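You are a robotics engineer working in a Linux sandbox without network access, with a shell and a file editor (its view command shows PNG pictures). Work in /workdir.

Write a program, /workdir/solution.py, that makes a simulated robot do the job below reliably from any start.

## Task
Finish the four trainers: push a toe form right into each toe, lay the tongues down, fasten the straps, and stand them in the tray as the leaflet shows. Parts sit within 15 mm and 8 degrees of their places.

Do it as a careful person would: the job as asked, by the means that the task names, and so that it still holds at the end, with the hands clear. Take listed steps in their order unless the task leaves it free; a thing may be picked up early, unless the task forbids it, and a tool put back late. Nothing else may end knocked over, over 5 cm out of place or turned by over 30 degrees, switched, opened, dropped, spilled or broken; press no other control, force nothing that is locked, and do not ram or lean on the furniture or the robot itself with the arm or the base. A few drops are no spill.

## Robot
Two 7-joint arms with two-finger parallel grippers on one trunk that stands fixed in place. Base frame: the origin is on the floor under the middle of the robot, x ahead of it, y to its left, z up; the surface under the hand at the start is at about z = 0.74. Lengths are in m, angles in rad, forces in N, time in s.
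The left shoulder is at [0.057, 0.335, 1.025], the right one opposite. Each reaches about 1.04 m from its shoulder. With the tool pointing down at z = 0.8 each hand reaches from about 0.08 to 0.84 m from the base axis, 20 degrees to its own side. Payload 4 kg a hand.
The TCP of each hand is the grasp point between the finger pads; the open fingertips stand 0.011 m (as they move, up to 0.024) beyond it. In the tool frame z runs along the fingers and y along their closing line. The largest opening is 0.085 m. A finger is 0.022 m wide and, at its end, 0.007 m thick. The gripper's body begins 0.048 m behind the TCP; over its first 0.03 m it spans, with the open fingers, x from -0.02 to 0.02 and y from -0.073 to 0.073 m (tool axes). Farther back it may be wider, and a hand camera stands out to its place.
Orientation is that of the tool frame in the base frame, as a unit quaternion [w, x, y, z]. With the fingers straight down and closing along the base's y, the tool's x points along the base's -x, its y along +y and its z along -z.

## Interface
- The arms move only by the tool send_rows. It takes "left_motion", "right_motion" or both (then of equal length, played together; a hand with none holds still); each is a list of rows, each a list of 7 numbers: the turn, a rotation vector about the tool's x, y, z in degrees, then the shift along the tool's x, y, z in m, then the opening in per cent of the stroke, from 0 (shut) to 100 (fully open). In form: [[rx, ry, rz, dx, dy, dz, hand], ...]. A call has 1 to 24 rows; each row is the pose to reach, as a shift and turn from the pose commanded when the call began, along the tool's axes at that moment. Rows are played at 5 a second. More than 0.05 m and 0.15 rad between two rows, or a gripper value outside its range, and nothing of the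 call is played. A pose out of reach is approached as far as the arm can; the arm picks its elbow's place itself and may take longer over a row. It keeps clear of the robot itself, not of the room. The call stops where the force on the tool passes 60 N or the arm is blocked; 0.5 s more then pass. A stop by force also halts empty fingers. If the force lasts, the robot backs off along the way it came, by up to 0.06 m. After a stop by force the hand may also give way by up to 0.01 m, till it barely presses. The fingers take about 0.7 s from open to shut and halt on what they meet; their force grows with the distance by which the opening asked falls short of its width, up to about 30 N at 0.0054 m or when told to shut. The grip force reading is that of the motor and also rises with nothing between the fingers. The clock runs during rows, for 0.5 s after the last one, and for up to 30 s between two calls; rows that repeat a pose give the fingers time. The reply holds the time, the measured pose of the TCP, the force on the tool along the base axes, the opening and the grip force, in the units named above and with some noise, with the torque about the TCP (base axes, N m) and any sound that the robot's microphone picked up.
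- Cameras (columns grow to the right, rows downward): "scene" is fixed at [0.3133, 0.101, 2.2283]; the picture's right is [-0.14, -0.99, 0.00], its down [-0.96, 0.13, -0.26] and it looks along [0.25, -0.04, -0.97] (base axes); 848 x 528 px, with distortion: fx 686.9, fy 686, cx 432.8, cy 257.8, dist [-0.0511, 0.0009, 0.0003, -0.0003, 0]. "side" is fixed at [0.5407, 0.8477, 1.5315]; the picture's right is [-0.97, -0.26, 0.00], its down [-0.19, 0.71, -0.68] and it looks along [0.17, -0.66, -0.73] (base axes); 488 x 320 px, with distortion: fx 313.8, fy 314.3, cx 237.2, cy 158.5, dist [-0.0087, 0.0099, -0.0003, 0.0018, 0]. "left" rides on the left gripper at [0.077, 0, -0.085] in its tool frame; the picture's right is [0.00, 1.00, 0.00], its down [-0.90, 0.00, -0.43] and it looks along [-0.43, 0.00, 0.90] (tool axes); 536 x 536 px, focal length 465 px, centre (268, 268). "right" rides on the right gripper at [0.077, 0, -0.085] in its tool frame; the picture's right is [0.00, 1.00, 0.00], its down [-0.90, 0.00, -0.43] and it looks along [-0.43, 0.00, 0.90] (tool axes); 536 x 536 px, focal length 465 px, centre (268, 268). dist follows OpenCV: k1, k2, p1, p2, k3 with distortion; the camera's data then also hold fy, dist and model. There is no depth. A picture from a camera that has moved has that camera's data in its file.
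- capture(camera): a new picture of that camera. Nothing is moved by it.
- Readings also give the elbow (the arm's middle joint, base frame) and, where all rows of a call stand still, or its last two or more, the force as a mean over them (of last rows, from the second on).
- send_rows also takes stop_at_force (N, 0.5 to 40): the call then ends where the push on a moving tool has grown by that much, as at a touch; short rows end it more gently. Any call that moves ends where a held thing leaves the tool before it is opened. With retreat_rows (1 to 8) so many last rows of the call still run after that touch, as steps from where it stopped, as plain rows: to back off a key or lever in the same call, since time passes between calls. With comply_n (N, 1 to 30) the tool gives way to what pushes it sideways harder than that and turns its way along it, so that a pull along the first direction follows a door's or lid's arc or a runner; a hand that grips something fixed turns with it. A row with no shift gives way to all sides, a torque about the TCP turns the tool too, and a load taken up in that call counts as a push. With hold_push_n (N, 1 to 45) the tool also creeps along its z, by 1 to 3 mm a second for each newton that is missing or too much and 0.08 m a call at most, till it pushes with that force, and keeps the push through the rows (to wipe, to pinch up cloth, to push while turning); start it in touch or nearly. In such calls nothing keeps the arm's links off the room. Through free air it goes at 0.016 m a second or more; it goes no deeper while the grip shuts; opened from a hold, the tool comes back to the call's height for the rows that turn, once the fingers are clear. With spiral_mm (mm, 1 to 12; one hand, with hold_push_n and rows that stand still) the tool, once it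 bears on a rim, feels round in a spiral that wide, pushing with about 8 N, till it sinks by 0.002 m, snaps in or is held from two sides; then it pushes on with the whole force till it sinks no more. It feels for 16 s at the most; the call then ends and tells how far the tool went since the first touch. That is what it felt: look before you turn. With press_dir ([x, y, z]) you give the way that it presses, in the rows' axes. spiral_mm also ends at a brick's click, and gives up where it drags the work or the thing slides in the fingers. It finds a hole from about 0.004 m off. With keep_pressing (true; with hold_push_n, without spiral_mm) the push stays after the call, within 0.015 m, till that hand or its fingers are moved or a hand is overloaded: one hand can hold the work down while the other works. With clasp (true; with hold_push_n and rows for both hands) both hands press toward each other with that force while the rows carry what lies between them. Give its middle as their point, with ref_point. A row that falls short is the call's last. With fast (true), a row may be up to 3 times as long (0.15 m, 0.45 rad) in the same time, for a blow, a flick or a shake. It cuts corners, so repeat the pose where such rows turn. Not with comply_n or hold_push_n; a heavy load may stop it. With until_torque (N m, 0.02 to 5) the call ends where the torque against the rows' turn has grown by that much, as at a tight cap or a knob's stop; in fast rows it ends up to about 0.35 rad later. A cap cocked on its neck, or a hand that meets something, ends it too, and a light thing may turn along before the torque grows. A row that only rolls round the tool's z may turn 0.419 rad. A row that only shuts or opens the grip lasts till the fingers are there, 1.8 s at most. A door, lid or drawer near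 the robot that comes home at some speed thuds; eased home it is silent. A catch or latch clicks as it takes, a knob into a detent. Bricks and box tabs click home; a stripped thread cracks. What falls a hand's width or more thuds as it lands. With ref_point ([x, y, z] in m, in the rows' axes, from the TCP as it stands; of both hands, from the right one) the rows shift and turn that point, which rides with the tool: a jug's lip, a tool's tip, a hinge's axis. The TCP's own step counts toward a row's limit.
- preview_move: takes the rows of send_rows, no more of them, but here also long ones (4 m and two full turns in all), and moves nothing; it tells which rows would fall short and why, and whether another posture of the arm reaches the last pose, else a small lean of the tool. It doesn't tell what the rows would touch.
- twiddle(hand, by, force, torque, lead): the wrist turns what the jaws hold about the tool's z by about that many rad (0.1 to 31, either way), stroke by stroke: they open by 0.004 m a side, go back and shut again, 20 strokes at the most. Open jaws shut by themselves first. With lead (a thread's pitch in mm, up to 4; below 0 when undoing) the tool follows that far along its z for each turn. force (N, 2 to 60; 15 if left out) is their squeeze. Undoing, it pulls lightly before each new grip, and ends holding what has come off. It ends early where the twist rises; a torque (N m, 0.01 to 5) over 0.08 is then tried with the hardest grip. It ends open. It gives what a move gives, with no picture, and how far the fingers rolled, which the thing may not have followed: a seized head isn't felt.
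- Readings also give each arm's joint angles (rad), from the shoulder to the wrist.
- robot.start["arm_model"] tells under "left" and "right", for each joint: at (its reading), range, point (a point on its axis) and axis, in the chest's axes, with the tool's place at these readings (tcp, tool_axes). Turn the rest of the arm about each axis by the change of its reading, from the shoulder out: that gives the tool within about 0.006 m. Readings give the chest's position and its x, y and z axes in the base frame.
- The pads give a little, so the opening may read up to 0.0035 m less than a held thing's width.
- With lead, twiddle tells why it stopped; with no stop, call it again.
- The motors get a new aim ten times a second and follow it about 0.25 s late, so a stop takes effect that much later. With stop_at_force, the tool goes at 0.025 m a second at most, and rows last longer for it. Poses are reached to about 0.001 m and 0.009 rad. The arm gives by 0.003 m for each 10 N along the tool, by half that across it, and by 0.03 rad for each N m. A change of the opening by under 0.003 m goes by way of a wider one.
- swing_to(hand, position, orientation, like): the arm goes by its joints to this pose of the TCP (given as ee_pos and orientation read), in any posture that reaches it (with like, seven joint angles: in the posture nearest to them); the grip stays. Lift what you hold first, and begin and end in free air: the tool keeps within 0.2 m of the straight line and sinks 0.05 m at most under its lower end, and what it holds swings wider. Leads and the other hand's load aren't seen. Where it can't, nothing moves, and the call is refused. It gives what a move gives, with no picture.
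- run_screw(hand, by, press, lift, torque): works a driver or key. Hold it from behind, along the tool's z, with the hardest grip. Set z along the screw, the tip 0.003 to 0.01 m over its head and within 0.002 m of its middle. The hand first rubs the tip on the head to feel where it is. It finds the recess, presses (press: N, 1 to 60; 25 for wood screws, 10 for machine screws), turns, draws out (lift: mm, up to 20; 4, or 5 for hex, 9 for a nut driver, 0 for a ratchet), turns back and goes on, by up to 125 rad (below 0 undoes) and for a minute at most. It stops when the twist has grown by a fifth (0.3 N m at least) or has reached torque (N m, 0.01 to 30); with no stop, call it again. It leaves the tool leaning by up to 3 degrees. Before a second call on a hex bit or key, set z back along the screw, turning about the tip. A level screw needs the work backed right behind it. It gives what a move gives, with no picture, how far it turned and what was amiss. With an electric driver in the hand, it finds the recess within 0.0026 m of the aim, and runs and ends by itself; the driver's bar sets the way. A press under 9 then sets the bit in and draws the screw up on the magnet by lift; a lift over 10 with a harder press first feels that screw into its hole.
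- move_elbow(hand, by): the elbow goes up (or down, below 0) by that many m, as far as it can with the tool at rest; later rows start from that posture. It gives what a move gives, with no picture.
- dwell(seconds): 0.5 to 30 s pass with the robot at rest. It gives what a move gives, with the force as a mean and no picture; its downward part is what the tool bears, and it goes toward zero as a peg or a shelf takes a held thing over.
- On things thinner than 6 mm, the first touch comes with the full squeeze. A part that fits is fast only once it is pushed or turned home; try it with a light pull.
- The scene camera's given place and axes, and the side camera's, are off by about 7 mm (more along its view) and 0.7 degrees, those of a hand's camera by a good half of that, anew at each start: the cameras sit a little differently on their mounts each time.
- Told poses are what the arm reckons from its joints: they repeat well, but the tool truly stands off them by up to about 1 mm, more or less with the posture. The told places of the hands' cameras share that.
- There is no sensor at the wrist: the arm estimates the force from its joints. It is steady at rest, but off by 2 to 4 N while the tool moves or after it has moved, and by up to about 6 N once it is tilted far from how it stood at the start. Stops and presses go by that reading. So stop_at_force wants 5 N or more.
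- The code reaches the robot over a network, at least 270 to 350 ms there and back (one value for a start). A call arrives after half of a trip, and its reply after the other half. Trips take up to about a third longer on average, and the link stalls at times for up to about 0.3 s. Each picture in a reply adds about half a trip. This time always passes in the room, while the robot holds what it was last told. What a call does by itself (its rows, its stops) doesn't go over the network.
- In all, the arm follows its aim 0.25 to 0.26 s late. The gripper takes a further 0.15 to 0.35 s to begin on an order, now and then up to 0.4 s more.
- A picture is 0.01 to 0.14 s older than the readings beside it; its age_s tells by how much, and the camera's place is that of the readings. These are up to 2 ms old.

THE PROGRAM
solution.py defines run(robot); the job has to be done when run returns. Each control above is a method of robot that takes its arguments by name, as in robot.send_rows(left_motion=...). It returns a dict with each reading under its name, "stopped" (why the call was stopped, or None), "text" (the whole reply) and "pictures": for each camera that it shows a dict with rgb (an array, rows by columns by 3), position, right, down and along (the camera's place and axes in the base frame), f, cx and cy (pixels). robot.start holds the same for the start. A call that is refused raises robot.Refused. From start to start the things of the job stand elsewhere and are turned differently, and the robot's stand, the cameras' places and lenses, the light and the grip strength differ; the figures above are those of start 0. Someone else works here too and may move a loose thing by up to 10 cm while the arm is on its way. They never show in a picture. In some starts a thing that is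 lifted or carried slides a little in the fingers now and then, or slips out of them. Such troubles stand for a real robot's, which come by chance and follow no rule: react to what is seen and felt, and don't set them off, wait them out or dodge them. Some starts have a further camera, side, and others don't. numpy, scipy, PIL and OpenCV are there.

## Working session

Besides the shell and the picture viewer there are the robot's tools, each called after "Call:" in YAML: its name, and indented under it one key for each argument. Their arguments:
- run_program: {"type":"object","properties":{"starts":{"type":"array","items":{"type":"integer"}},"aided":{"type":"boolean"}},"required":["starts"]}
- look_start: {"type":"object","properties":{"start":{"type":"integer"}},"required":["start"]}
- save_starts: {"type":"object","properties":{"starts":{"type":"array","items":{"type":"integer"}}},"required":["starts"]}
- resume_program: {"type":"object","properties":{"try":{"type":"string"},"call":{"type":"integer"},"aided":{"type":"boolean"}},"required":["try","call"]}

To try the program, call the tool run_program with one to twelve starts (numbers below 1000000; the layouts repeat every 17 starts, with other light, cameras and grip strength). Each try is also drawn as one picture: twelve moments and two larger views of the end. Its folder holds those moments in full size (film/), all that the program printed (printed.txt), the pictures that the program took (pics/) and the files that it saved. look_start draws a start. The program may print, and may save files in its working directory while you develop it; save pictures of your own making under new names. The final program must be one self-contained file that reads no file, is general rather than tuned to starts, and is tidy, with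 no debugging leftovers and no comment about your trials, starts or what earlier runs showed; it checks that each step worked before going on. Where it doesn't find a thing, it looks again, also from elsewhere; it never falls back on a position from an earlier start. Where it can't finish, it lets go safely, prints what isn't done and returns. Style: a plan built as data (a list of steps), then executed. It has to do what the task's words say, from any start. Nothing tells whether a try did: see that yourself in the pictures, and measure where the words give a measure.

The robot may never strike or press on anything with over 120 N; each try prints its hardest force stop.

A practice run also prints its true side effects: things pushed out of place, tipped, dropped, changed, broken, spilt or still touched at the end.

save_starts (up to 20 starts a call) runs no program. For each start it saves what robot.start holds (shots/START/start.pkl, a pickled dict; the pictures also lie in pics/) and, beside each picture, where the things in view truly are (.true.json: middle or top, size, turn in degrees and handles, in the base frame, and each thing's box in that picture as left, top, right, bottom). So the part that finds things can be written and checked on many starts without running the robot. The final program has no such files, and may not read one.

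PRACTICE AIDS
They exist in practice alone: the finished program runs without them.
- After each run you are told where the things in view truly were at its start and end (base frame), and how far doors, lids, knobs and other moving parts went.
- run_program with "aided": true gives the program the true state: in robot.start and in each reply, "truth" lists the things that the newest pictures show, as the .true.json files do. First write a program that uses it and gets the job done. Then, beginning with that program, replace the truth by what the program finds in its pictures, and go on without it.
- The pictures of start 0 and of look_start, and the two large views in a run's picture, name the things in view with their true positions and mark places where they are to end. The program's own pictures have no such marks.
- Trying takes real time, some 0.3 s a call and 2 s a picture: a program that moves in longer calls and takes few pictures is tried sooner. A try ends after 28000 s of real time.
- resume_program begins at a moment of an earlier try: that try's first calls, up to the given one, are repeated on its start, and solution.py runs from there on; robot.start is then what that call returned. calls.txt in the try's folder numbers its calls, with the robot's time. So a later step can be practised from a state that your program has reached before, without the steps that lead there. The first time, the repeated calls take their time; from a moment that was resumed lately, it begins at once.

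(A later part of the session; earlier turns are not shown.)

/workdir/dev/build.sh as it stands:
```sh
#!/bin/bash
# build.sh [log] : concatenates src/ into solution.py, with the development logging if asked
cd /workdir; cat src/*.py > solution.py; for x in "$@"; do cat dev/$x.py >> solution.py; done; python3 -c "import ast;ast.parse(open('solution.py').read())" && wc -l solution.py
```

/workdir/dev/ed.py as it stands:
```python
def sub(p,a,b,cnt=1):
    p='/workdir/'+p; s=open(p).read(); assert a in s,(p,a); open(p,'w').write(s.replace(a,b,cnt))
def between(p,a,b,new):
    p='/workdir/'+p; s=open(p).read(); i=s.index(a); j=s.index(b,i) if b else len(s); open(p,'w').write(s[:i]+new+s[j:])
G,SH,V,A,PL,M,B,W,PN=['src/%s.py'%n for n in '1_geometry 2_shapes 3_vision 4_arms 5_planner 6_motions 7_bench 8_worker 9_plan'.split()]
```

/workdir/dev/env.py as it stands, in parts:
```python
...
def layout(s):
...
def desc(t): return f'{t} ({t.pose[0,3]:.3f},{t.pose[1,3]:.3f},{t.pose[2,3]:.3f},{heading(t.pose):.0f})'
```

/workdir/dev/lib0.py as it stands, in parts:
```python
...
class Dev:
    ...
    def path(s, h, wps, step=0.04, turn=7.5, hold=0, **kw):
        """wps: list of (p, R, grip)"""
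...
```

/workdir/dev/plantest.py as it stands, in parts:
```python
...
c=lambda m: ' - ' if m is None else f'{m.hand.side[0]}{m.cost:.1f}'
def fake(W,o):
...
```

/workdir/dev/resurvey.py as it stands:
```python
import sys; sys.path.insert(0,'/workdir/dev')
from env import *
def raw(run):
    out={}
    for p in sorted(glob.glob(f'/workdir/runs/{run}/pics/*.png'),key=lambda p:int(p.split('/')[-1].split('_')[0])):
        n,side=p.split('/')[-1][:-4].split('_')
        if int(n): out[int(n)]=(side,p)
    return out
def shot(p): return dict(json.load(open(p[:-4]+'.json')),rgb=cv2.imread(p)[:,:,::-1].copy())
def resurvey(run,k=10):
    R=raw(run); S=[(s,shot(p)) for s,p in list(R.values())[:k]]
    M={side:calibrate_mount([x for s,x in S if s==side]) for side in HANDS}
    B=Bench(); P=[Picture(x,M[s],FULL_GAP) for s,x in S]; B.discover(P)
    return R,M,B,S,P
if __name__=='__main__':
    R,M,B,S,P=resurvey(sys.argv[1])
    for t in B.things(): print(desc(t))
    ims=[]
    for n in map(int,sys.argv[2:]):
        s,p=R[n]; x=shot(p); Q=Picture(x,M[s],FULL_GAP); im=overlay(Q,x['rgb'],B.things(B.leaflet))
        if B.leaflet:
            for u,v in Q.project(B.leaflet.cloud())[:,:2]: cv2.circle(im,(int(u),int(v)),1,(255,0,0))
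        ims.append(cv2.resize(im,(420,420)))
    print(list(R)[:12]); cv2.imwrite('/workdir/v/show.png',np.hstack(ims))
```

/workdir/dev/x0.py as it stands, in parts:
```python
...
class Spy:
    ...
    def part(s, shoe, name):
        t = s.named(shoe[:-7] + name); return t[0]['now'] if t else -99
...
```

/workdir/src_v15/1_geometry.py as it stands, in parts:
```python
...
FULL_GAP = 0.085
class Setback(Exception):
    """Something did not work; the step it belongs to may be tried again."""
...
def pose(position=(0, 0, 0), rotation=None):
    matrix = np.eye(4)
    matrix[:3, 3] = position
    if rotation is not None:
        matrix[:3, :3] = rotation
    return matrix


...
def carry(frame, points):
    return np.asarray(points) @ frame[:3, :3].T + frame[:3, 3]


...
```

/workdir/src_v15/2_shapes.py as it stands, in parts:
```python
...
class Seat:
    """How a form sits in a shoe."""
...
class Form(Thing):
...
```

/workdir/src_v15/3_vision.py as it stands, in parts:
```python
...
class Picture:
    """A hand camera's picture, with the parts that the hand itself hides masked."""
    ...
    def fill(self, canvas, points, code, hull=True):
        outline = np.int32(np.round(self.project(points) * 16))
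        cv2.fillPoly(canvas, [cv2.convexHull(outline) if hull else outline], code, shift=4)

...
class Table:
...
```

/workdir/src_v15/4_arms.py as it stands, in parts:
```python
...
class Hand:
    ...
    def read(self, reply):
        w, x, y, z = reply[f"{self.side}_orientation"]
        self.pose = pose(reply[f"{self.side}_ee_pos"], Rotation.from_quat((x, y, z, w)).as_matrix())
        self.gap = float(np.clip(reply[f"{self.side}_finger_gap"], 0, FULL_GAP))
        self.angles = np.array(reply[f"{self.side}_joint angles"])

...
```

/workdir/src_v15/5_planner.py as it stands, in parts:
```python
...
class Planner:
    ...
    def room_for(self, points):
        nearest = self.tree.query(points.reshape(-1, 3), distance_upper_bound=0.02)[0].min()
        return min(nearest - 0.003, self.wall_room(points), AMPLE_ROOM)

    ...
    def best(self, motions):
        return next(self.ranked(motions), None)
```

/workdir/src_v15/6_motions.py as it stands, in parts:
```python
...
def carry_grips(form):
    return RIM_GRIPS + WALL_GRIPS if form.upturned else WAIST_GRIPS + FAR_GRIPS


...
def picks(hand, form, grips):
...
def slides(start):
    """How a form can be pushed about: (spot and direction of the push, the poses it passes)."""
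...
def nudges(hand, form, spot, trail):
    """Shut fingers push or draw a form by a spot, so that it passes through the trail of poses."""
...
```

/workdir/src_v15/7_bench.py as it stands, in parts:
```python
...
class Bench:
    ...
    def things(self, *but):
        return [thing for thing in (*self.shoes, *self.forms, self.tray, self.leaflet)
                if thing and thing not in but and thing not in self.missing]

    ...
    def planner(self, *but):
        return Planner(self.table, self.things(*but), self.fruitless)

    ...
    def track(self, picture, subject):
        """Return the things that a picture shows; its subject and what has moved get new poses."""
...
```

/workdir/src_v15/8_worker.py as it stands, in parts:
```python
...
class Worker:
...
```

View /workdir/v/a.png

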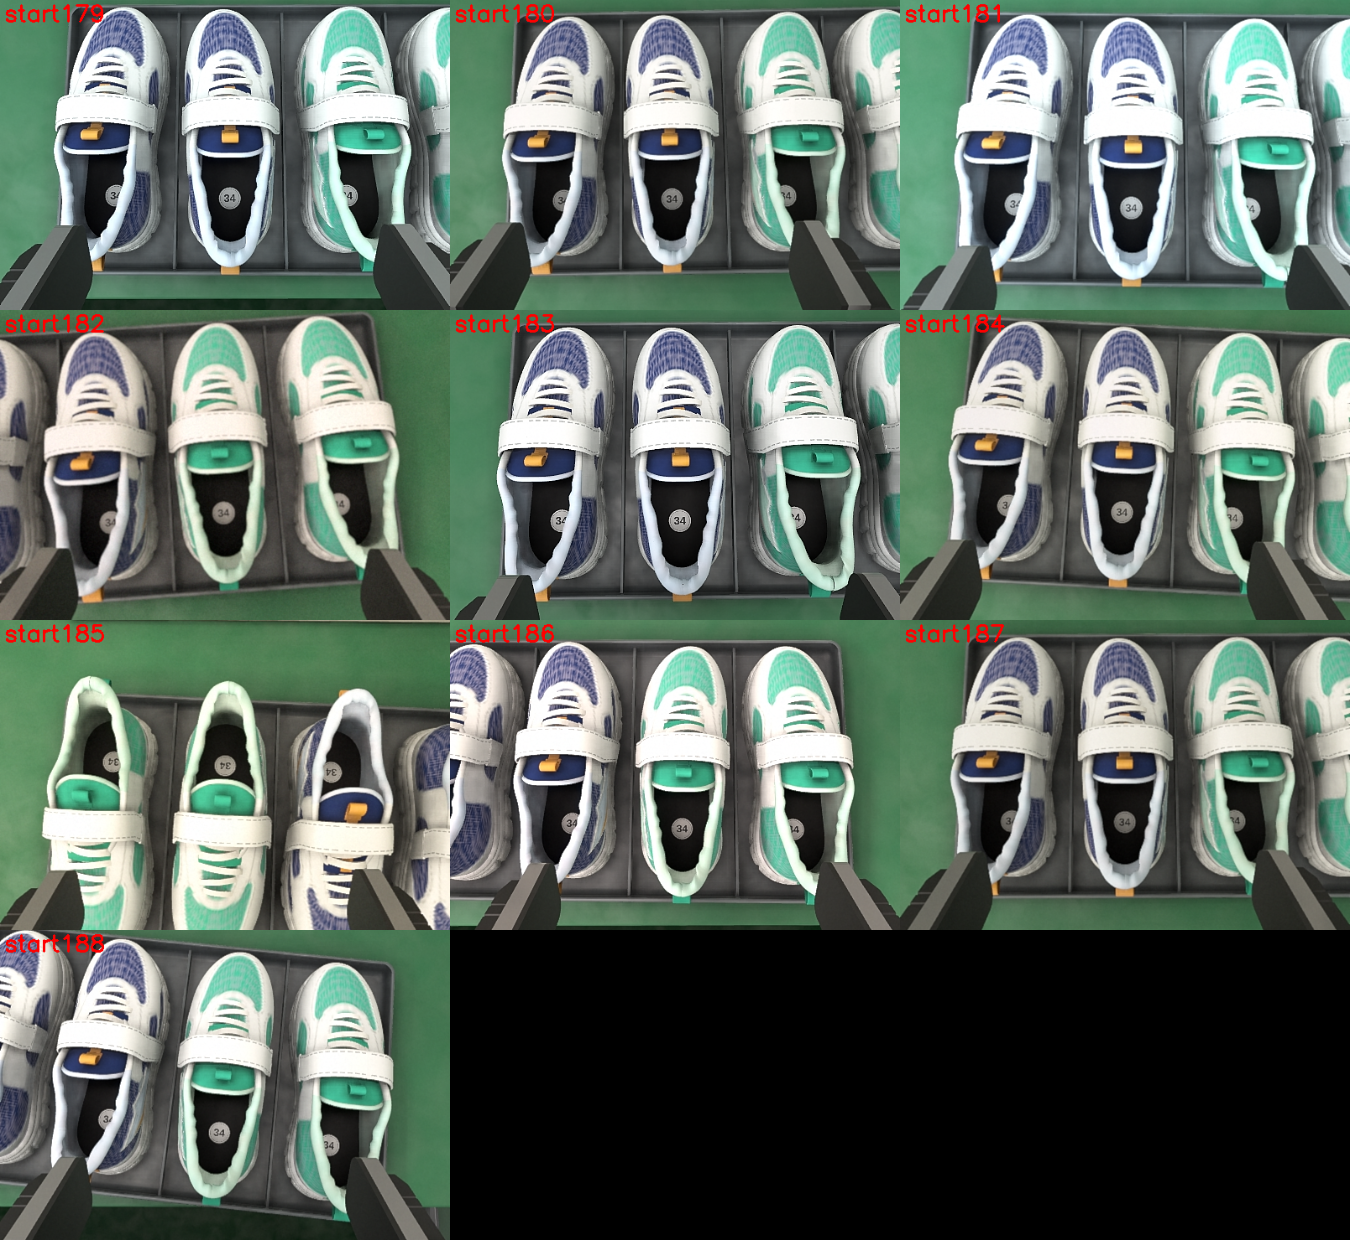

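View /workdir/runs/050_start188/film.png

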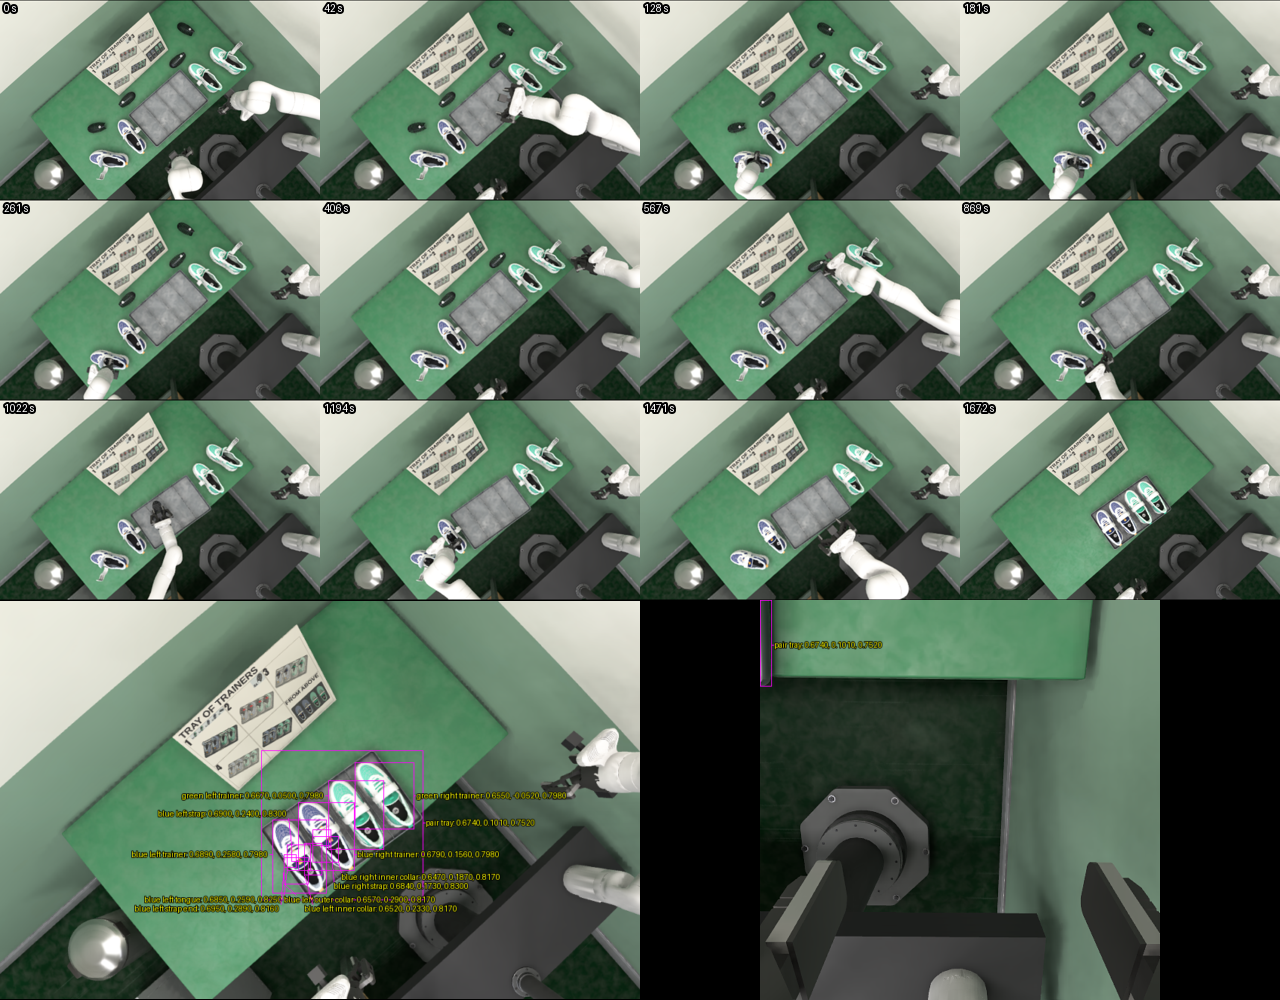

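```bash
cd /workdir && cat > dev/ends.py <<'E'
import sys,glob,cv2,numpy as np
run=sys.argv[1]; rows=[]
for d in sorted(glob.glob(f'/workdir/runs/{run}_start*')):
    ps=sorted((p for p in glob.glob(d+'/pics/*.png')),key=lambda p:int(p.split('/')[-1].split('_')[0]))
    im=np.hstack([cv2.resize(cv2.imread(p)[60:420,180:356],(110,225),interpolation=cv2.INTER_AREA) for p in ps[-13::4]])
    cv2.putText(im,d.split('start')[-1],(3,18),0,0.6,(0,0,255),2); rows.append(np.pad(im,((0,4),(0,8),(0,0))))
while len(rows)%3: rows.append(rows[0]*0)
cv2.imwrite('/workdir/v/a.png',np.vstack([np.hstack(rows[i:i+3]) for i in range(0,len(rows),3)]))
E
python3 dev/ends.py 050; sed -n '30,36p' runs/050_start188/calls.txt | cut -c1-220; for d in runs/050_*; do echo $d $(grep -ci "left the tool" $d/calls.txt) $(grep -ci "thud" $d/calls.txt); done
```

```text
30 115.3 s capture
31 119.0 s send_rows
32 121.2 s send_rows
33 122.4 s send_rows
34 123.7 s send_rows
35 125.3 s send_rows
36 127.8 s send_rows
runs/050_start179 0 0
runs/050_start180 0 0
runs/050_start181 0 0
runs/050_start182 0 0
runs/050_start183 0 0
runs/050_start184 0 0
runs/050_start185 0 0
runs/050_start186 0 0
runs/050_start187 0 0
runs/050_start188 0 0
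```

View /workdir/v/a.png

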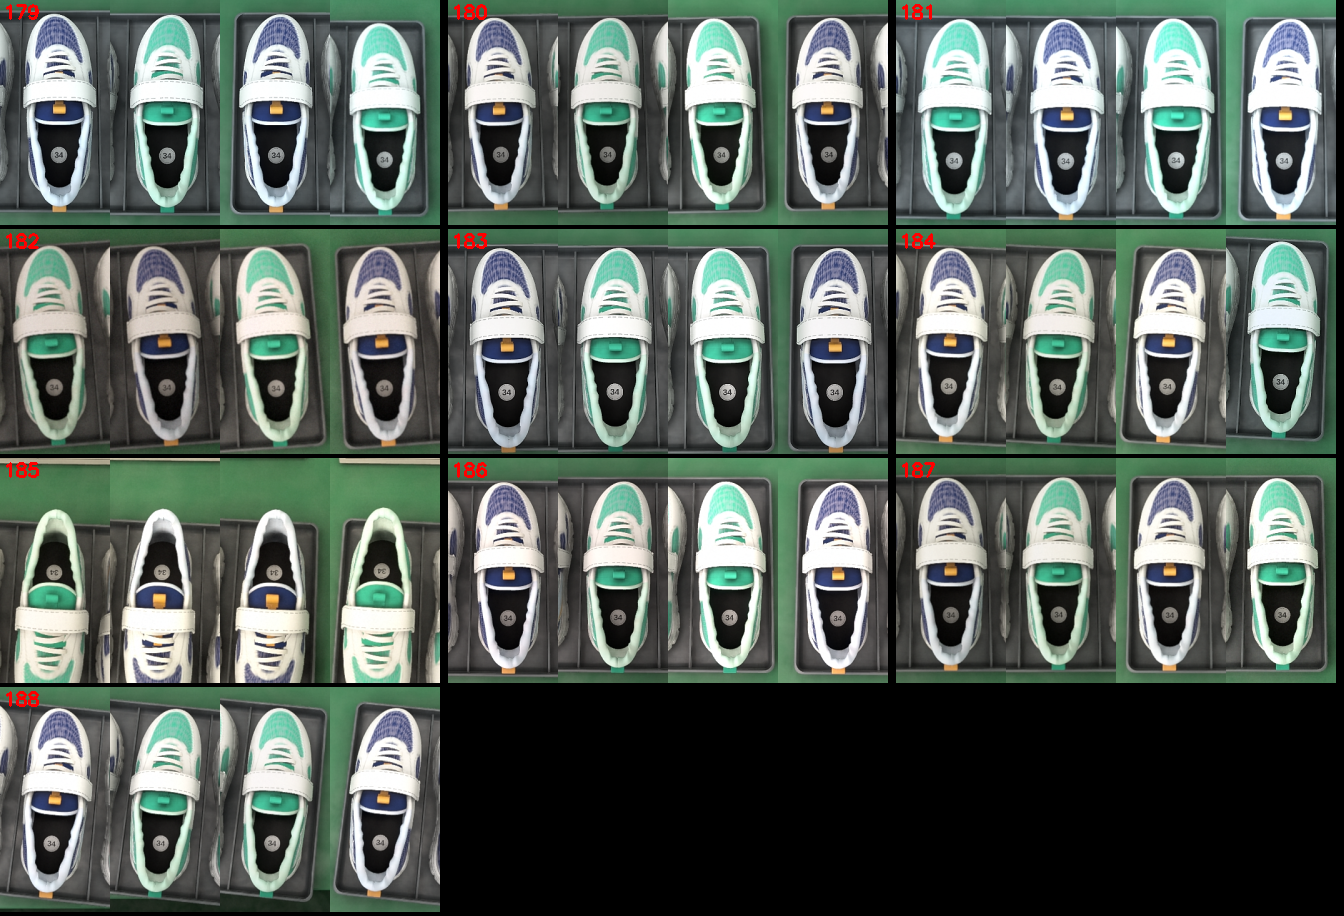

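```bash
cd /workdir
sed -n '/^class Hand/,$p' src/4_arms.py; cat dev/raw.py; ls runs/050_start188/pics/*.png | sed 's#.*/##; s/_.*//' | sort -n | tr '\n' ' '; awk '$2>560 && $2<880 && /capture/' runs/050_start188/calls.txt | awk '{printf "%s(%d) ",$1,$2}'
```

```text
class Hand:
    """One arm with its gripper and camera, as the robot's controls drive them."""

    def __init__(self, robot, side):
        self.robot, self.side, self.arm = robot, side, Arm(robot.start, side)
        self.mount = CAMERA_MOUNT
        self.rest = pose(self.arm.shoulder + REST_OFFSET, aim(pitch=10))
        self.load = self.grip = None  # the held thing, posed in the tool frame, and how it is held
        self.trail = []  # the poses passed since the fingers last took hold
        self.read(robot.start)
        self.asked_pose, self.asked_gap = self.pose, self.gap

    def read(self, reply):
        w, x, y, z = reply[f"{self.side}_orientation"]
        self.pose = pose(reply[f"{self.side}_ee_pos"], Rotation.from_quat((x, y, z, w)).as_matrix())
        self.gap = float(np.clip(reply[f"{self.side}_finger_gap"], 0, FULL_GAP))
        self.angles = np.array(reply[f"{self.side}_joint angles"])

    def move(self, goals, step=0.03, touch=None):
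        """Go through the poses. False if the tool was stopped, as by a touch of that force."""
        path = subdivided(self.asked_pose, goals, step, min(7.5, 600 * step))
        options = {"stop_at_force": touch} if touch else {}
        while path:
            part, path = path[:24], path[24:]
            rows = [np.r_[Rotation.from_matrix(change[:3, :3]).as_rotvec(degrees=True),
                          change[:3, 3], 100 * self.asked_gap / FULL_GAP].tolist()
                    for change in inverse(self.asked_pose) @ np.array(part)]
            try:
                reply = self.robot.send_rows(**{f"{self.side}_motion": rows}, **options)
            except self.robot.Refused:
                return False
            self.read(reply)
            if not reply["stopped"] and "out of reach" not in reply["text"]:
                self.asked_pose = part[-1]
                self.trail += part
                continue
            distances = [math.dist(self.pose[:3, 3], tool[:3, 3]) for tool in part]
            self.asked_pose = self.pose
            self.trail += part[:np.argmin(distances)]
            if "left the tool" in str(reply["stopped"]) and not self.load:
                path = subdivided(self.pose, part[np.argmin(distances):] + path, step)
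            elif reply["stopped"] or distances[-1] > 0.003:
                return False
        return True

    def must_move(self, goals, step=0.03, touch=None):
        if not self.move(goals, step, touch):
            raise Setback(f"the {self.side} hand was stopped on its way")

    def set_gap(self, gap, halt=0.0):
        """Ask for an opening and wait for the fingers to get there, or to the width of a halt."""
        gap = min(gap, FULL_GAP)
        if abs(gap - self.asked_gap) > 0.001:
            self.asked_gap = gap
            self.move([self.asked_pose] * 2)
            if abs(self.gap - max(gap, halt)) > 0.004:
                self.move([self.asked_pose] * 3)

    def swing(self, goal, posture):
        """Turn the joints evenly to a posture. False if the arm did not get there."""
        stages = self.arm.stages(self.angles, posture)
        for tool, angles in zip([*self.arm.forward(stages)[0][:-1], goal], stages):
            x, y, z, w = Rotation.from_matrix(tool[:3, :3]).as_quat().tolist()
            try:
                reply = self.robot.swing_to(hand=self.side, position=tool[:3, 3].tolist(),
                                            orientation=[w, x, y, z], like=angles.tolist())
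            except self.robot.Refused:
                return False
            self.read(reply)
            self.asked_pose = self.pose if reply["stopped"] else tool
            if reply["stopped"]:
                return False
        return True

    def capture(self):
        return self.robot.capture(camera=self.side)["pictures"][self.side]

    def picture(self):
        return Picture(self.capture(), self.mount, self.gap)

    def take(self, thing, grip):
        self.set_gap(grip.width - grip.squeeze, grip.width)
        self.load, self.grip = replace(thing, pose=inverse(grip.tool)), grip
        self.trail = [self.asked_pose]

    def feels_something(self):
        return self.gap > self.asked_gap + 0.0008

    def feel_hold(self):
        if not self.feels_something() or abs(self.gap - self.grip.width) > self.grip.leeway:
            raise Setback(f"the {self.side} hand has no proper hold")

    def held(self):
        """The held thing where it is now, in a list that is empty if there is none."""
        return [replace(self.load, pose=self.pose @ self.load.pose)] if self.load else []


import sys,cv2,glob,numpy as np
# raw.py cols size run from to : montage of the pictures of an unaided run
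c,s,run,a,b=int(sys.argv[1]),int(sys.argv[2]),sys.argv[3],int(sys.argv[4]),int(sys.argv[5])
ims=[]
for p in sorted(glob.glob(f'/workdir/runs/{run}/pics/*.png'),key=lambda p:int(p.split('/')[-1].split('_')[0])):
    n=int(p.split('/')[-1].split('_')[0])
    if a<=n<=b:
        im=cv2.imread(p); cv2.putText(im,p.split('/')[-1][:-4],(5,25),0,0.9,(0,0,255),2); ims.append(cv2.resize(im,(s,s),interpolation=cv2.INTER_AREA))
ims+=[np.zeros_like(ims[0])]*(-len(ims)%c)
cv2.imwrite('/workdir/v/show.png',np.vstack([np.hstack(ims[i:i+c]) for i in range(0,len(ims),c)])); print(len(ims))
000 000 000 000 005 007 010 013 016 020 022 025 028 031 034 038 042 055 057 064 069 089 094 101 104 111 116 123 127 129 133 144 146 148 153 157 176 180 186 191 197 202 208 211 213 218 226 230 233 238 246 250 252 258 265 268 270 275 283 287 289 294 302 304 306 308 311 322 324 326 331 339 341 346 350 368 373 379 383 389 393 395 400 407 409 414 421 423 428 435 437 442 453 455 460 465 482 486 493 497 503 507 516 520 528 532 539 541 545 552 555 559 567 569 573 580 583 587 595 597 601 608 611 615 622 624 629 636 639 643 650 653 656 661 671 673 676 680 690 694 697 701 711 713 715 718 728 731 733 735 737 739 741 743 745 747 749 751 753 755 757 759 761 213(561) 218(575) 225(592) 227(597) 229(601) 234(613) 241(631) 245(640) 247(644) 252(661) 259(677) 261(682) 263(686) 265(689) 268(696) 278(714) 280(716) 282(720) 287(732) 294(751) 296(755) 301(768) 305(778) 322(814) 326(822) 332(837) 336(845) 342(861) 345(868) 347(873) 
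```

```bash
cd /workdir && python3 dev/raw.py 6 230 050_start188 211 333
```

```text
30
```

View /workdir/v/show.png

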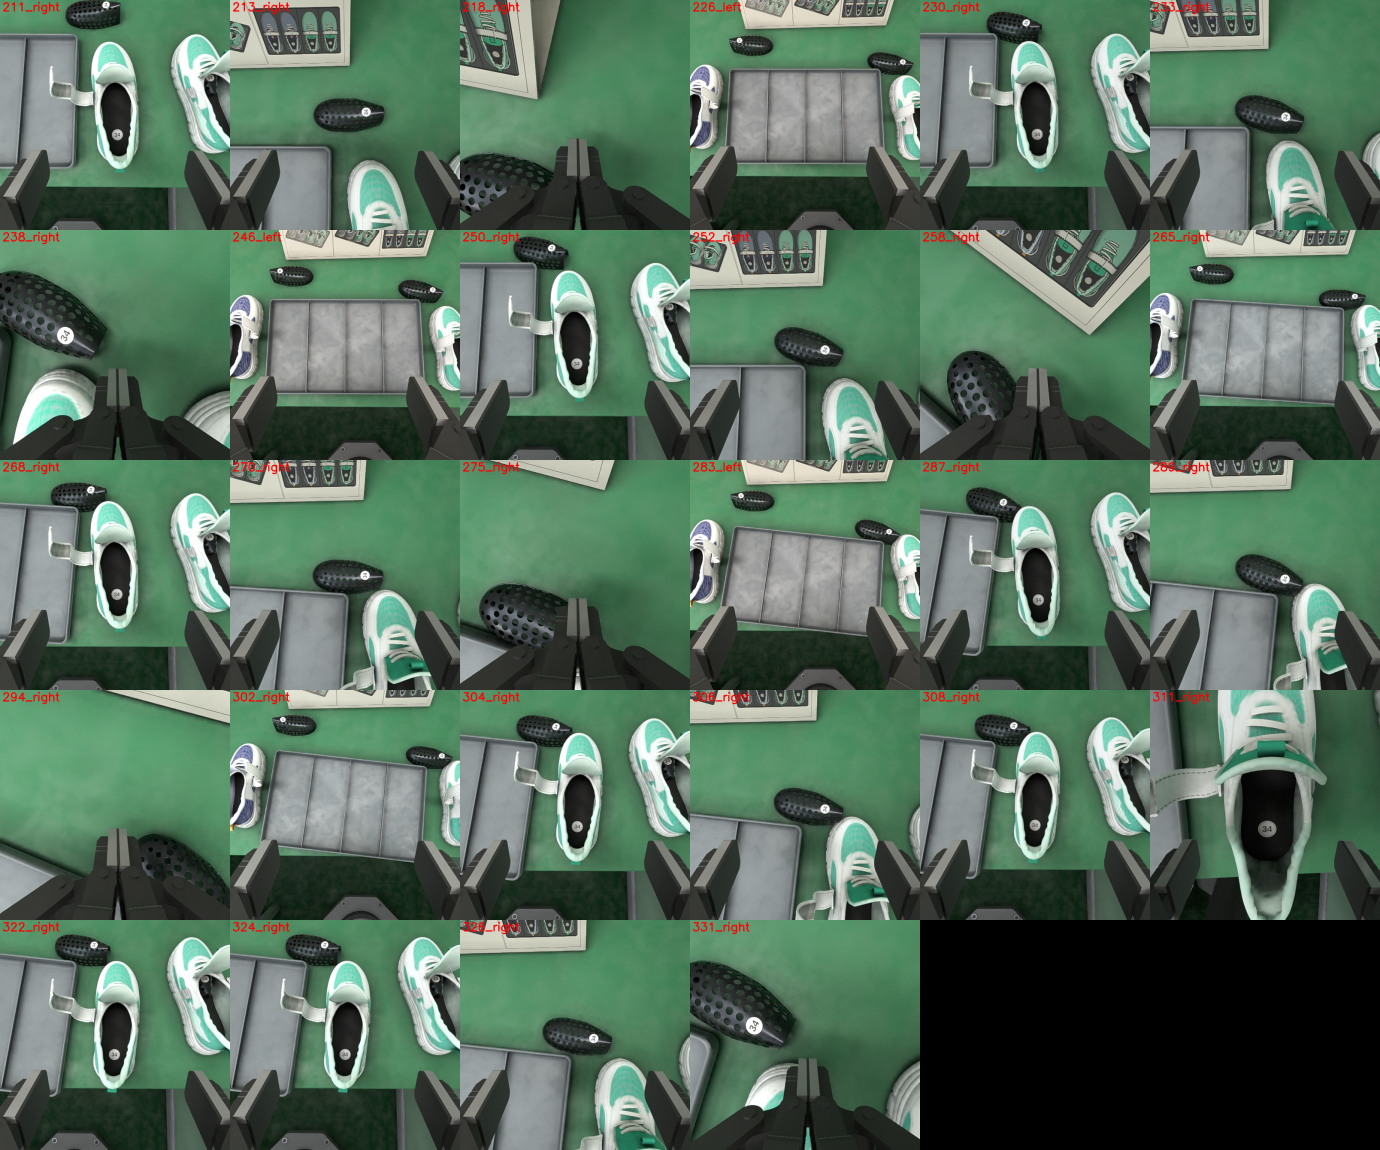

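```bash
cd /workdir/dev && cat plantest.py | head -60; sed -n '/^def slides/,/^def fork_legs/p' ../src/6_motions.py | head -80; sed -n '1,75p' ../src/6_motions.py
```

```text
import sys; sys.path.insert(0,'/workdir/dev')
from env import *
c=lambda m: ' - ' if m is None else f'{m.hand.side[0]}{m.cost:.1f}'
def fake(W,o):
    B=W.bench; W.look_at=lambda t:None
    rows=lambda m:len(subdivided(m.legs[2].goals[-1],m.legs[3].goals+m.legs[4].goals,0.04))
    h=lambda m:round(1000*(max(g[2,3] for g in m.legs[3].goals)-m.legs[1].goals[0][2,3]))
    def ins(f,s,m): o.append('I'+c(m)+f'[{rows(m)}r h{h(m)}]'); B.forms.remove(f); s.seat=Seat(0)
    def down(f,m): o.append('D'+c(m)+f'[g{m.purpose[0].cost:.1f} {rows(m)}r h{h(m)}]'); B.forms.remove(f); P=m.legs[5].goals[-1]@inverse(m.purpose[0].tool); B.forms.append(Form(level(*P[:2,3],heading(P@UPTURN if P[2,2]<0.5 else P),0.745),f.upturned and P[2,2]>0.5))
    def nudge(f,m):
        require(m,'nudge'); o.append('N'+c(m)+f'({wrapped(heading(m.purpose)-heading(f.pose)):.0f},{(m.purpose-f.pose)[0,3]*1000:+.0f},{(m.purpose-f.pose)[1,3]*1000:+.0f})'); f.pose=m.purpose
    def mv(sh,m): o.append('M'+c(m)+f'[{m.purpose[0].width*1000:.0f},{apart(sh.pose,m.purpose[1])[0]*1000:.0f},h{(m.legs[3].goals[0][2,3]-m.legs[1].goals[0][2,3])*1000:.0f}]'); sh.pose=m.purpose[1]
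    W.insert_form,W.move_form,W.nudge_form,W.move_shoe=ins,down,nudge,mv
if __name__=='__main__':
  for a in sys.argv[1:]:
    if '@' in a:
        W,B,d=worker_at('028_start'+a.split('@')[0],int(a.split('@')[1])); shoes=B.shoes
    else:
        s=int(a); R,shoes,forms,tray,table=layout(s); W=Worker(R); B=W.bench; B.table,B.shoes,B.forms,B.tray=table,shoes,forms,tray
        B.leaflet=Leaflet(pickle.load(open('/workdir/dev/leaflets.pkl','rb'))[s]); B.leaflet.pose[0,3]=max(B.leaflet.pose[0,3],0.915)
    o=[]; t0=time.process_time(); fake(W,o)
    plan=make_plan(W)
    for st in plan[4-len(B.forms):4]:
      try: W.fill(st.shoe); o.append('|')
      except Setback as e: o.append('FAIL '+str(e)+str([desc(f) for f in B.forms]))
    print(a,' '.join(o),f'{time.process_time()-t0:.0f}s',flush=True)
def slides(start):
    """How a form can be pushed about: (spot and direction of the push, the poses it passes)."""
    rim = [(-57, 0, 0), (51, 0, 180)] + [
        (x, side * y, -side * way) for side in (1, -1) for x, y, way in
        ((-44, 18, 78), (-28, 22, 85), (0, 26, 90), (24, 24, 98), (34, 21, 108))]
    for (x, y, way), count in itertools.product(rim, (3, 5, 7, 9)):
        push = turn("z", way)[:, 0]
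        swing = (x * push[1] - y * push[0]) / FORM_SPREAD ** 2
        advance = 10 / (1 + (FORM_SPREAD * swing) ** 2)
        stride = level(*mm(*push[:2]) * advance, math.degrees(swing * advance))
        trail = list(itertools.accumulate([stride] * count, np.matmul, initial=start))
        yield level(*mm(x, y), way), trail


def run_up(tool, way, points):
    """How far the shut fingers can go that way before they meet one of the points."""
    boxes = hand_boxes(0)[:4]
    boxes[:, 2] = -boxes[:, 3]
    local = np.repeat(carry(inverse(tool), points), 2, axis=1)
    crossings = (local[:, None] - boxes) / np.repeat(way @ tool[:3, :3] + 1e-9, 2)
    enter, leave = np.sort(crossings.reshape(-1, 3, 2)).T
    return enter.max(0)[enter.max(0) < leave.min(0)].min(initial=math.inf)


def nudges(hand, form, spot, trail):
    """Shut fingers push or draw a form by a spot, so that it passes through the trail of poses."""
    bearing = hand.arm.bearing(trail[0][:3, 3])
    tips = (4, 18) if spot[0, 3] < -0.02 else (4,)
    leans = [*itertools.product((14, 20, 26, 32, 38, 45), (0, 25, -25)),
             *itertools.product((54, 60, 65), (0, 10, -10, 25, -25))]
    for (pitch, yaw), tip in itertools.product(leans, tips):
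        rotation = aim(bearing + yaw, pitch)
        place = mm(0, 0, tip + 11 * math.sin(math.radians(pitch)))

        def at(frame, standoff=0.0):
            contact = frame @ spot
            tool, way = fingertips(1000 * carry(contact, place), rotation), contact[:3, 0]
            overlap = max(0, -run_up(tool, way, carry(frame, form.surface)))
            return shifted(tool, *-way * (overlap + standoff))

        if hand.arm.reaches(begin := at(trail[0], 0.008)) and hand.arm.reaches(at(trail[-1])):
            end = at(trail[-1], 0.008)
            cost = (min((pitch / 40) ** 4, pitch / 16) + abs(yaw) / 80 + tip / 20
                    + 120 * max(spot[0, 3], 0))
            yield motion(cost, hand, [Leg([over(hand, begin, 0.05)], 0), Leg([begin], 0),
                                      Leg([at(frame) for frame in trail[1::2]], 0),
                                      Leg([end, over(hand, end, 0.05)], 0)], trail[-1])


def fork_leg(shoe, gap, *points):
    """A leg along a shoe's middle; points are (x, z, pitch) of the fingertips."""
    return Leg([shoe.pose @ fingertips((x, 0, z), aim(pitch=pitch), FORK)
                for x, z, pitch in points], gap, shoe)


def fork_legs(shoe):
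# --------------------------------------------------------------------- families of motions

@dataclass
class Grip:
    cost: float
    tool: np.ndarray  # in the thing's frame
    opening: float
    width: float
    squeeze: float  # by how much less than that width the fingers are asked for
    leeway: float = 0.011


def fingertips(place, rotation, gap=0.0):
    """The tool pose that has its fingertips at a place given in millimetres."""
    return pose(mm(*place) - finger_reach(gap) * rotation[:, 2], rotation)


def waist_grip(cost, x, pitch, roll=0, spin=0):
    """A form's sides are parallel only round its middle; the pads' lowest corners go to x."""
    rotation = aim(0, pitch, roll, spin)
    corner = 11 * rotation[:, 0] * -np.sign(round(rotation[2, 0], 3))
    lower = 0.00045 * abs(roll)
    tool = fingertips((x, 0, 1000 * (WAIST_HEIGHT - lower)) - corner, rotation, WAIST)
    return Grip(cost, tool, 0.064, WAIST + lower / 2, 0.003 + lower / 2)


def rim_grip(cost, pitch, spin=0):
    """An upturned form is held by its rim, where that is widest."""
    lean = math.sin(math.radians(pitch))
    tool = fingertips((5 + 2 * lean, 0, 16 + 18 * lean ** 2), aim(0, pitch, 0, spin), RIM)
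    return Grip(cost, tool, 0.076, RIM, 0.004)


def wall_grip(cost, side, pitch, lean, spin):
    """Where one side of an upturned form is hemmed in, the other is pinched."""
    place = -12, (24 - lean / 8) * side, 14 + 11 * abs(math.sin(math.radians(pitch)))
    tool = fingertips(place, aim(8 * side, pitch, -side * lean, spin))
    return Grip(cost, tool, 0.026, 0.004, 0.004)


# Only a form that is held from behind can be led nose first into a shoe, or be turned over.
LEAD_GRIPS = [replace(waist_grip((50 - pitch) / 30, 5, pitch), leeway=0.004)
              for pitch in (50, 45, 40)]
FLIP_GRIPS = [rim_grip((60 - pitch) / 3, pitch) for pitch in (60, 55)]
RIM_GRIPS = [rim_grip((pitch / 45) ** 2, pitch, spin)
             for pitch in range(-60, 61, 10) for spin in (0, 180)]
WALL_GRIPS = [wall_grip(2 + (pitch / 45) ** 2 + lean / 20, side, pitch, lean, spin)
              for side in (1, -1) for pitch in range(-30, 31, 15) for lean in (0, 12, 24)
              for spin in (0, 180)]
WAIST_GRIPS = [waist_grip((roll / 6) ** 2 + (pitch / 45) ** 2 + abs(x - 4) / 10,
                          x, pitch, roll, spin)
               for x in (4, -2, 10) for pitch in range(-60, 61, 10) for spin in (0, 180)
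               for roll in (0, 4, -4, 8, -8)]
FAR_GRIPS = [waist_grip(4 + pitch / 10, 4 - 14 * end, pitch * end)
             for pitch in (60, 65) for end in (1, -1)]
SHOE_GRIPS = [Grip(((pitch - 5) / 20) ** 2, fingertips((-32, 0, 53), aim(0, pitch, 0, spin), 0.085),
                   0.085, 0.073, 0.006, 0.003)
              for pitch in range(-35, 36, 5) for spin in (0, 180)]
COLLAR_GRIPS = [Grip(2 + (pitch / 25) ** 2,
                     fingertips((-52, 25 * side, 64), aim(10 * side, pitch, 0, spin), 0.008),
                     0.028, 0.008, 0.008, 0.006)
                for side in (1, -1) for pitch in range(-30, 41, 10) for spin in (0, 180)]


def carry_grips(form):
    return RIM_GRIPS + WALL_GRIPS if form.upturned else WAIST_GRIPS + FAR_GRIPS


def motion(cost, hand, legs, purpose=None):
    """A candidate motion; it costs more the farther the camera is turned round to the robot."""
    tool = legs[0].goals[-1]
    twist = wrapped(heading(tool) - hand.arm.bearing(tool[:3, 3]))
    return Motion(cost + (twist / 150) ** 2, hand, legs, purpose)
```

```bash
cd /workdir/dev && cat > t188.py <<'E'
from resurvey import *
import os
f='cache/t188.pkl'
if not os.path.exists(f):
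    R,M,B,S,P=resurvey('050_start188'); out={}
    B.forms=[x for x in B.forms if -0.25<x.pose[1,3]<0.3]
    form=min(B.forms,key=lambda x:x.pose[1,3]); gr=[s for s in B.shoes if 'green right' in str(s)][0]
    for n in (211,213,226,230,233,246,250,252,265,268,270,283,287,289,302,304,306,322,326):
        s,p=R[n]; sub=B.tray if s=='left' else form if n in (213,233,252,270,289,306,326) else gr
        B.track(Picture(shot(p),M[s],FULL_GAP),sub)
        if sub is form: out[n]=[(type(t).__name__,dict(t.__dict__)) for t in B.things()]; print(n,desc(form),desc(B.tray),desc(gr))
    pickle.dump((out,B.table.__dict__),open(f,'wb'))
E
python3 t188.py
```

```text
213 form (0.887,-0.142,0.740,90) tray (0.701,0.095,0.740,0) green right trainer (0.694,-0.191,0.740,4)
233 form (0.855,-0.145,0.740,74) tray (0.699,0.097,0.740,0) green right trainer (0.694,-0.191,0.740,4)
252 form (0.864,-0.118,0.740,73) tray (0.699,0.096,0.740,0) green right trainer (0.694,-0.191,0.740,4)
270 form (0.834,-0.116,0.740,86) tray (0.685,0.098,0.740,-3) green right trainer (0.693,-0.191,0.740,4)
289 form (0.816,-0.103,0.740,68) tray (0.671,0.102,0.740,-6) green right trainer (0.683,-0.193,0.740,4)
306 form (0.815,-0.129,0.740,75) tray (0.671,0.102,0.740,-6) green right trainer (0.680,-0.202,0.740,-3)
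326 form (0.816,-0.128,0.740,75) tray (0.671,0.102,0.740,-6) green right trainer (0.661,-0.201,0.740,-3)
```

```bash
cd /workdir/dev && cat > t188b.py <<'E'
from plantest import *
out,tb=pickle.load(open('cache/t188.pkl','rb'))
def state(n):
    R=layout(1)[0]; W=Worker(R); B=W.bench; B.table=Table(**tb)
    for k,v in out[n]:
        t=globals()[k](**v)
        if k=='Shoe': B.shoes.append(t); t.seat=None if str(t) in('green right trainer','blue left trainer') else Seat(0)
        elif k=='Form': B.forms.append(t)
        elif k=='Tray': B.tray=t
        else: B.leaflet=t
    return W,B
if __name__=='__main__':
  for n in out:
    W,B=state(n); o=[]; fake(W,o); t0=time.process_time()
    try: W.fill([s for s in B.shoes if 'green right' in str(s)][0])
    except Setback as e: o.append(str(e))
    print(n,' '.join(o),round(time.process_time()-t0))
  W,B=state(213); f=min(B.forms,key=lambda x:x.pose[1,3]); P=B.planner(f); h=W.hands[1]; print(desc(B.leaflet))
  for spot,trail in slides(f.pose):
    sw=np.vstack([carry(fr,f.surface*0.9) for fr in trail[1:]]); p=P.best(nudges(h,f,spot,trail))
    if p: print(np.round(spot[:2,3]*1000),len(trail)-1,desc(Form(trail[-1])),round(P.room_for(sw)*1000),c(p),c(P.best(picks(h,Form(trail[-1]),carry_grips(f)))))
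E
python3 t188b.py
```

```text
213 Nr0.6(-30,-27,+12) Nr0.4(0,-26,+15) Dr7.2[g0.4 9r h57] Ir6.8[16r h198] 15
233 Nr1.4(0,+25,+86) Nr8.1(-15,+18,-15) Ir6.7[17r h203] 10
252 Nr1.1(0,-29,+9) Dr8.8[g0.8 9r h57] Ir6.8[16r h198] 9
270 Nr1.1(-15,-22,+6) Dr7.4[g0.4 9r h57] Ir7.2[16r h198] 7
289 Mr0.5[73,15,h8] Nr0.3(0,-28,+11) Dr6.9[g0.2 9r h57] Ir8.0[18r h198] 11
306 Mr0.6[73,20,h8] Nr0.3(0,-29,+8) Dr8.6[g0.8 10r h57] Ir7.6[17r h198] 10
326 Nr0.3(0,-29,+8) Dr8.7[g0.8 10r h57] Ir7.7[18r h198] 9
leaflet (0.968,0.063,0.740,3)
[-57.   0.] 3 form (0.887,-0.112,0.740,90) 12 r0.4  - 
[-57.   0.] 5 form (0.887,-0.092,0.740,90) 12 r0.4  - 
[-57.   0.] 7 form (0.887,-0.072,0.740,90) 12 r0.4  - 
[-57.   0.] 9 form (0.887,-0.052,0.740,90) 12 r0.4  - 
[51.  0.] 3 form (0.886,-0.172,0.740,90) 12 r6.6  - 
[51.  0.] 5 form (0.886,-0.192,0.740,90) 12 r6.6  - 
[51.  0.] 7 form (0.886,-0.212,0.740,90) 12 r6.6  - 
[51.  0.] 9 form (0.886,-0.232,0.740,90) 12 r6.6  - 
[-44.  18.] 3 form (0.903,-0.137,0.740,108) 12 r1.1  - 
[-44.  18.] 5 form (0.913,-0.130,0.740,120) 12 r1.1  - 
[-44.  18.] 7 form (0.922,-0.122,0.740,132) 6 r3.6  - 
[-28.  22.] 3 form (0.909,-0.138,0.740,105) 12 r1.0  - 
[-28.  22.] 5 form (0.923,-0.132,0.740,116) 12 r1.1  - 
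[-28.  22.] 7 form (0.936,-0.124,0.740,126) -1 r3.2  - 
[ 0. 26.] 3 form (0.917,-0.142,0.740,90) 12 r2.1  - 
[ 0. 26.] 5 form (0.937,-0.142,0.740,90) 8 r2.1  - 
[-44. -18.] 3 form (0.870,-0.137,0.740,72) 12 r0.6  - 
[-44. -18.] 5 form (0.860,-0.130,0.740,60) 2 r0.6  - 
[-28. -22.] 3 form (0.864,-0.138,0.740,74) 8 r0.6  - 
[-28. -22.] 5 form (0.850,-0.132,0.740,64) -1 r0.6  - 
[  0. -26.] 3 form (0.857,-0.142,0.740,90) -1 r0.7  - 
[  0. -26.] 5 form (0.837,-0.142,0.740,90) -2 r0.7  - 
[  0. -26.] 7 form (0.817,-0.142,0.740,90) -2 r1.9  - 
[ 24. -24.] 3 form (0.862,-0.147,0.740,103) 0 r3.6  - 
[ 24. -24.] 5 form (0.847,-0.154,0.740,112) -2 r3.8  - 
[ 34. -21.] 3 form (0.865,-0.151,0.740,105) 3 r4.8  - 
[ 34. -21.] 5 form (0.853,-0.160,0.740,115) -2 r5.5  - 
```

```bash
cd /workdir/dev && python3 - <<'E'
from ed import *
sub(A,'''        self.trail = []  # the poses passed since the fingers last took hold
''','''        self.trail = []  # the poses passed since the fingers last took hold
        self.stop_reason = None
''')
sub(A,'''            except self.robot.Refused:
                return False
            self.read(reply)
            if not reply["stopped"] and''','''            except self.robot.Refused as refusal:
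                self.stop_reason = str(refusal)
                return False
            self.read(reply)
            if not reply["stopped"] and''')
sub(A,'''            self.asked_pose = self.pose
            self.trail += part[:np.argmin(distances)]
            if "left the tool" in str(reply["stopped"]) and not self.load:''','''            self.asked_pose, self.stop_reason = self.pose, str(reply["stopped"] or "out of reach")
            self.trail += part[:np.argmin(distances)]
            if "left the tool" in self.stop_reason and not self.load:''')
sub(A,'''raise Setback(f"the {self.side} hand was stopped on its way")''','''raise Setback(f"the {self.side} hand did not arrive: {self.stop_reason}")''')
E
grep -n "on its way" s.py log.py; cd ..; dev/build.sh log; awk 'length>100' src/*.py; sed -n 1,60p dev/s.py
```

```text
2553 solution.py
"""s.py RUN [start ...] : one compact line per try"""
import sys,re,glob
run=sys.argv[1]; want=sys.argv[2:]
for d in sorted(glob.glob(f'/workdir/runs/{run}_start*')):
    s=d.split('_start')[1]
    if want and s not in want: continue
    o=[]; last=None; act=None
    for l in open(d+'/printed.txt'):
        l=l.rstrip()
        if not l.strip(' .'): continue
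        m=re.match(r'#(\d+) t\d+ (\w+) ?(.*)',l)
        if m:
            n,fn,rest=m.groups()
            k={'insert_form':'P','move_form':'D','put_back':'back','pick_form':'P','set_form_down':'D','nudge_form':'N','search':'?','recover':None,'read_label':None,'move_shoe':'M','ease_form':'E','extract_form':'X','right_shoe':'RS'}.get(fn,fn)
            if fn=='put_form_in': k='\n  #'+n+' I:'+''.join(w[0] for w in rest.split()[:2])
            if fn=='stroke': k={'heel_strokes':'H','form_pushes':'U','form_presses':'S','form_steerings':'Y','tongue_strokes':'T','strap_strokes':'St'}.get(rest.split()[3],rest.split()[3])
            if 'form_tippings' in rest: k='Tip'
            if 'form_steerings' in rest: k='Y'
            if fn=='move_shoe': k='M'+''.join(w[0] for w in rest.split()[:2])
            if fn=='search': k='?'+''.join(w[0] for w in rest.split()[:2])
            if k: o.append(k); act=fn if fn!='search' else act
            if k in('T','St'): act=None
            continue
        m=re.match(r'  #(\d+) saw (\w)\w+ (\w)\w+ trainer.* form \[(.*?)\] (t\d+ y-?\d+)',l)
        if m:
            st='('+','.join(x.rstrip('.') for x in m.group(4).split())+' '+m.group(5)+')'
            if act in('pick_form','insert_form','stroke','put_form_in','ease_form'): o.append(st if st!=last else '='); last=st; act=None; show=True
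            else: show=False
            continue
        if l.startswith('  #') and 'saw' in l: show=False; continue
        if l.startswith('       state'):
            if show and o[-1]!='=': o[-1]+='s'+'/'.join(x.replace('.0','') for x in l.split()[1:3])
            continue
        if 'TRUE MOVE' in l:
            continue
        if 'INHAND' in l: o.append('~'); continue
        m=re.match(r'   #(\d+) (\w+) (.*)',l)
        if m:
            t=m.group(3); k='t' if 'as much as was asked' in t else 'LEFT' if 'left the' in t or 'leaves' in t else 'reach' if 'out of reach' in t else 'thud' if 'thud' in t else 'click' if 'click' in t else m.group(2)[:3]+':'+t[:40]
            if k!='click': o.append(k+('#'+m.group(1) if k!='t' else ''))
            continue
        if l.startswith('INJECTED'): o.append('\n     INJ'+l[9:60]); continue
        if 'released on purpose' in l: continue
        if l.startswith('not done'): o.append('ND'); continue
        if l.startswith('END'): o.append('\n  '+l); continue
        if l.startswith(('  File','    ','Traceback')): continue
        o.append('['+l.split(': ')[-1].replace(' trainer','').replace('the ','').replace('is not where it was','moved').replace('found no way to','noway').replace('is nowhere to be seen','unseen').replace('has no proper hold','nohold')[:48]+']')
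    out=' '.join(o)
    out=re.sub(r'( \S+(?: \S+){0,9}?)\1{2,}',lambda m:m.group(1)+'...x%d'%(len(m.group(0))//len(m.group(1))),out)
    print('==',s,out)
```

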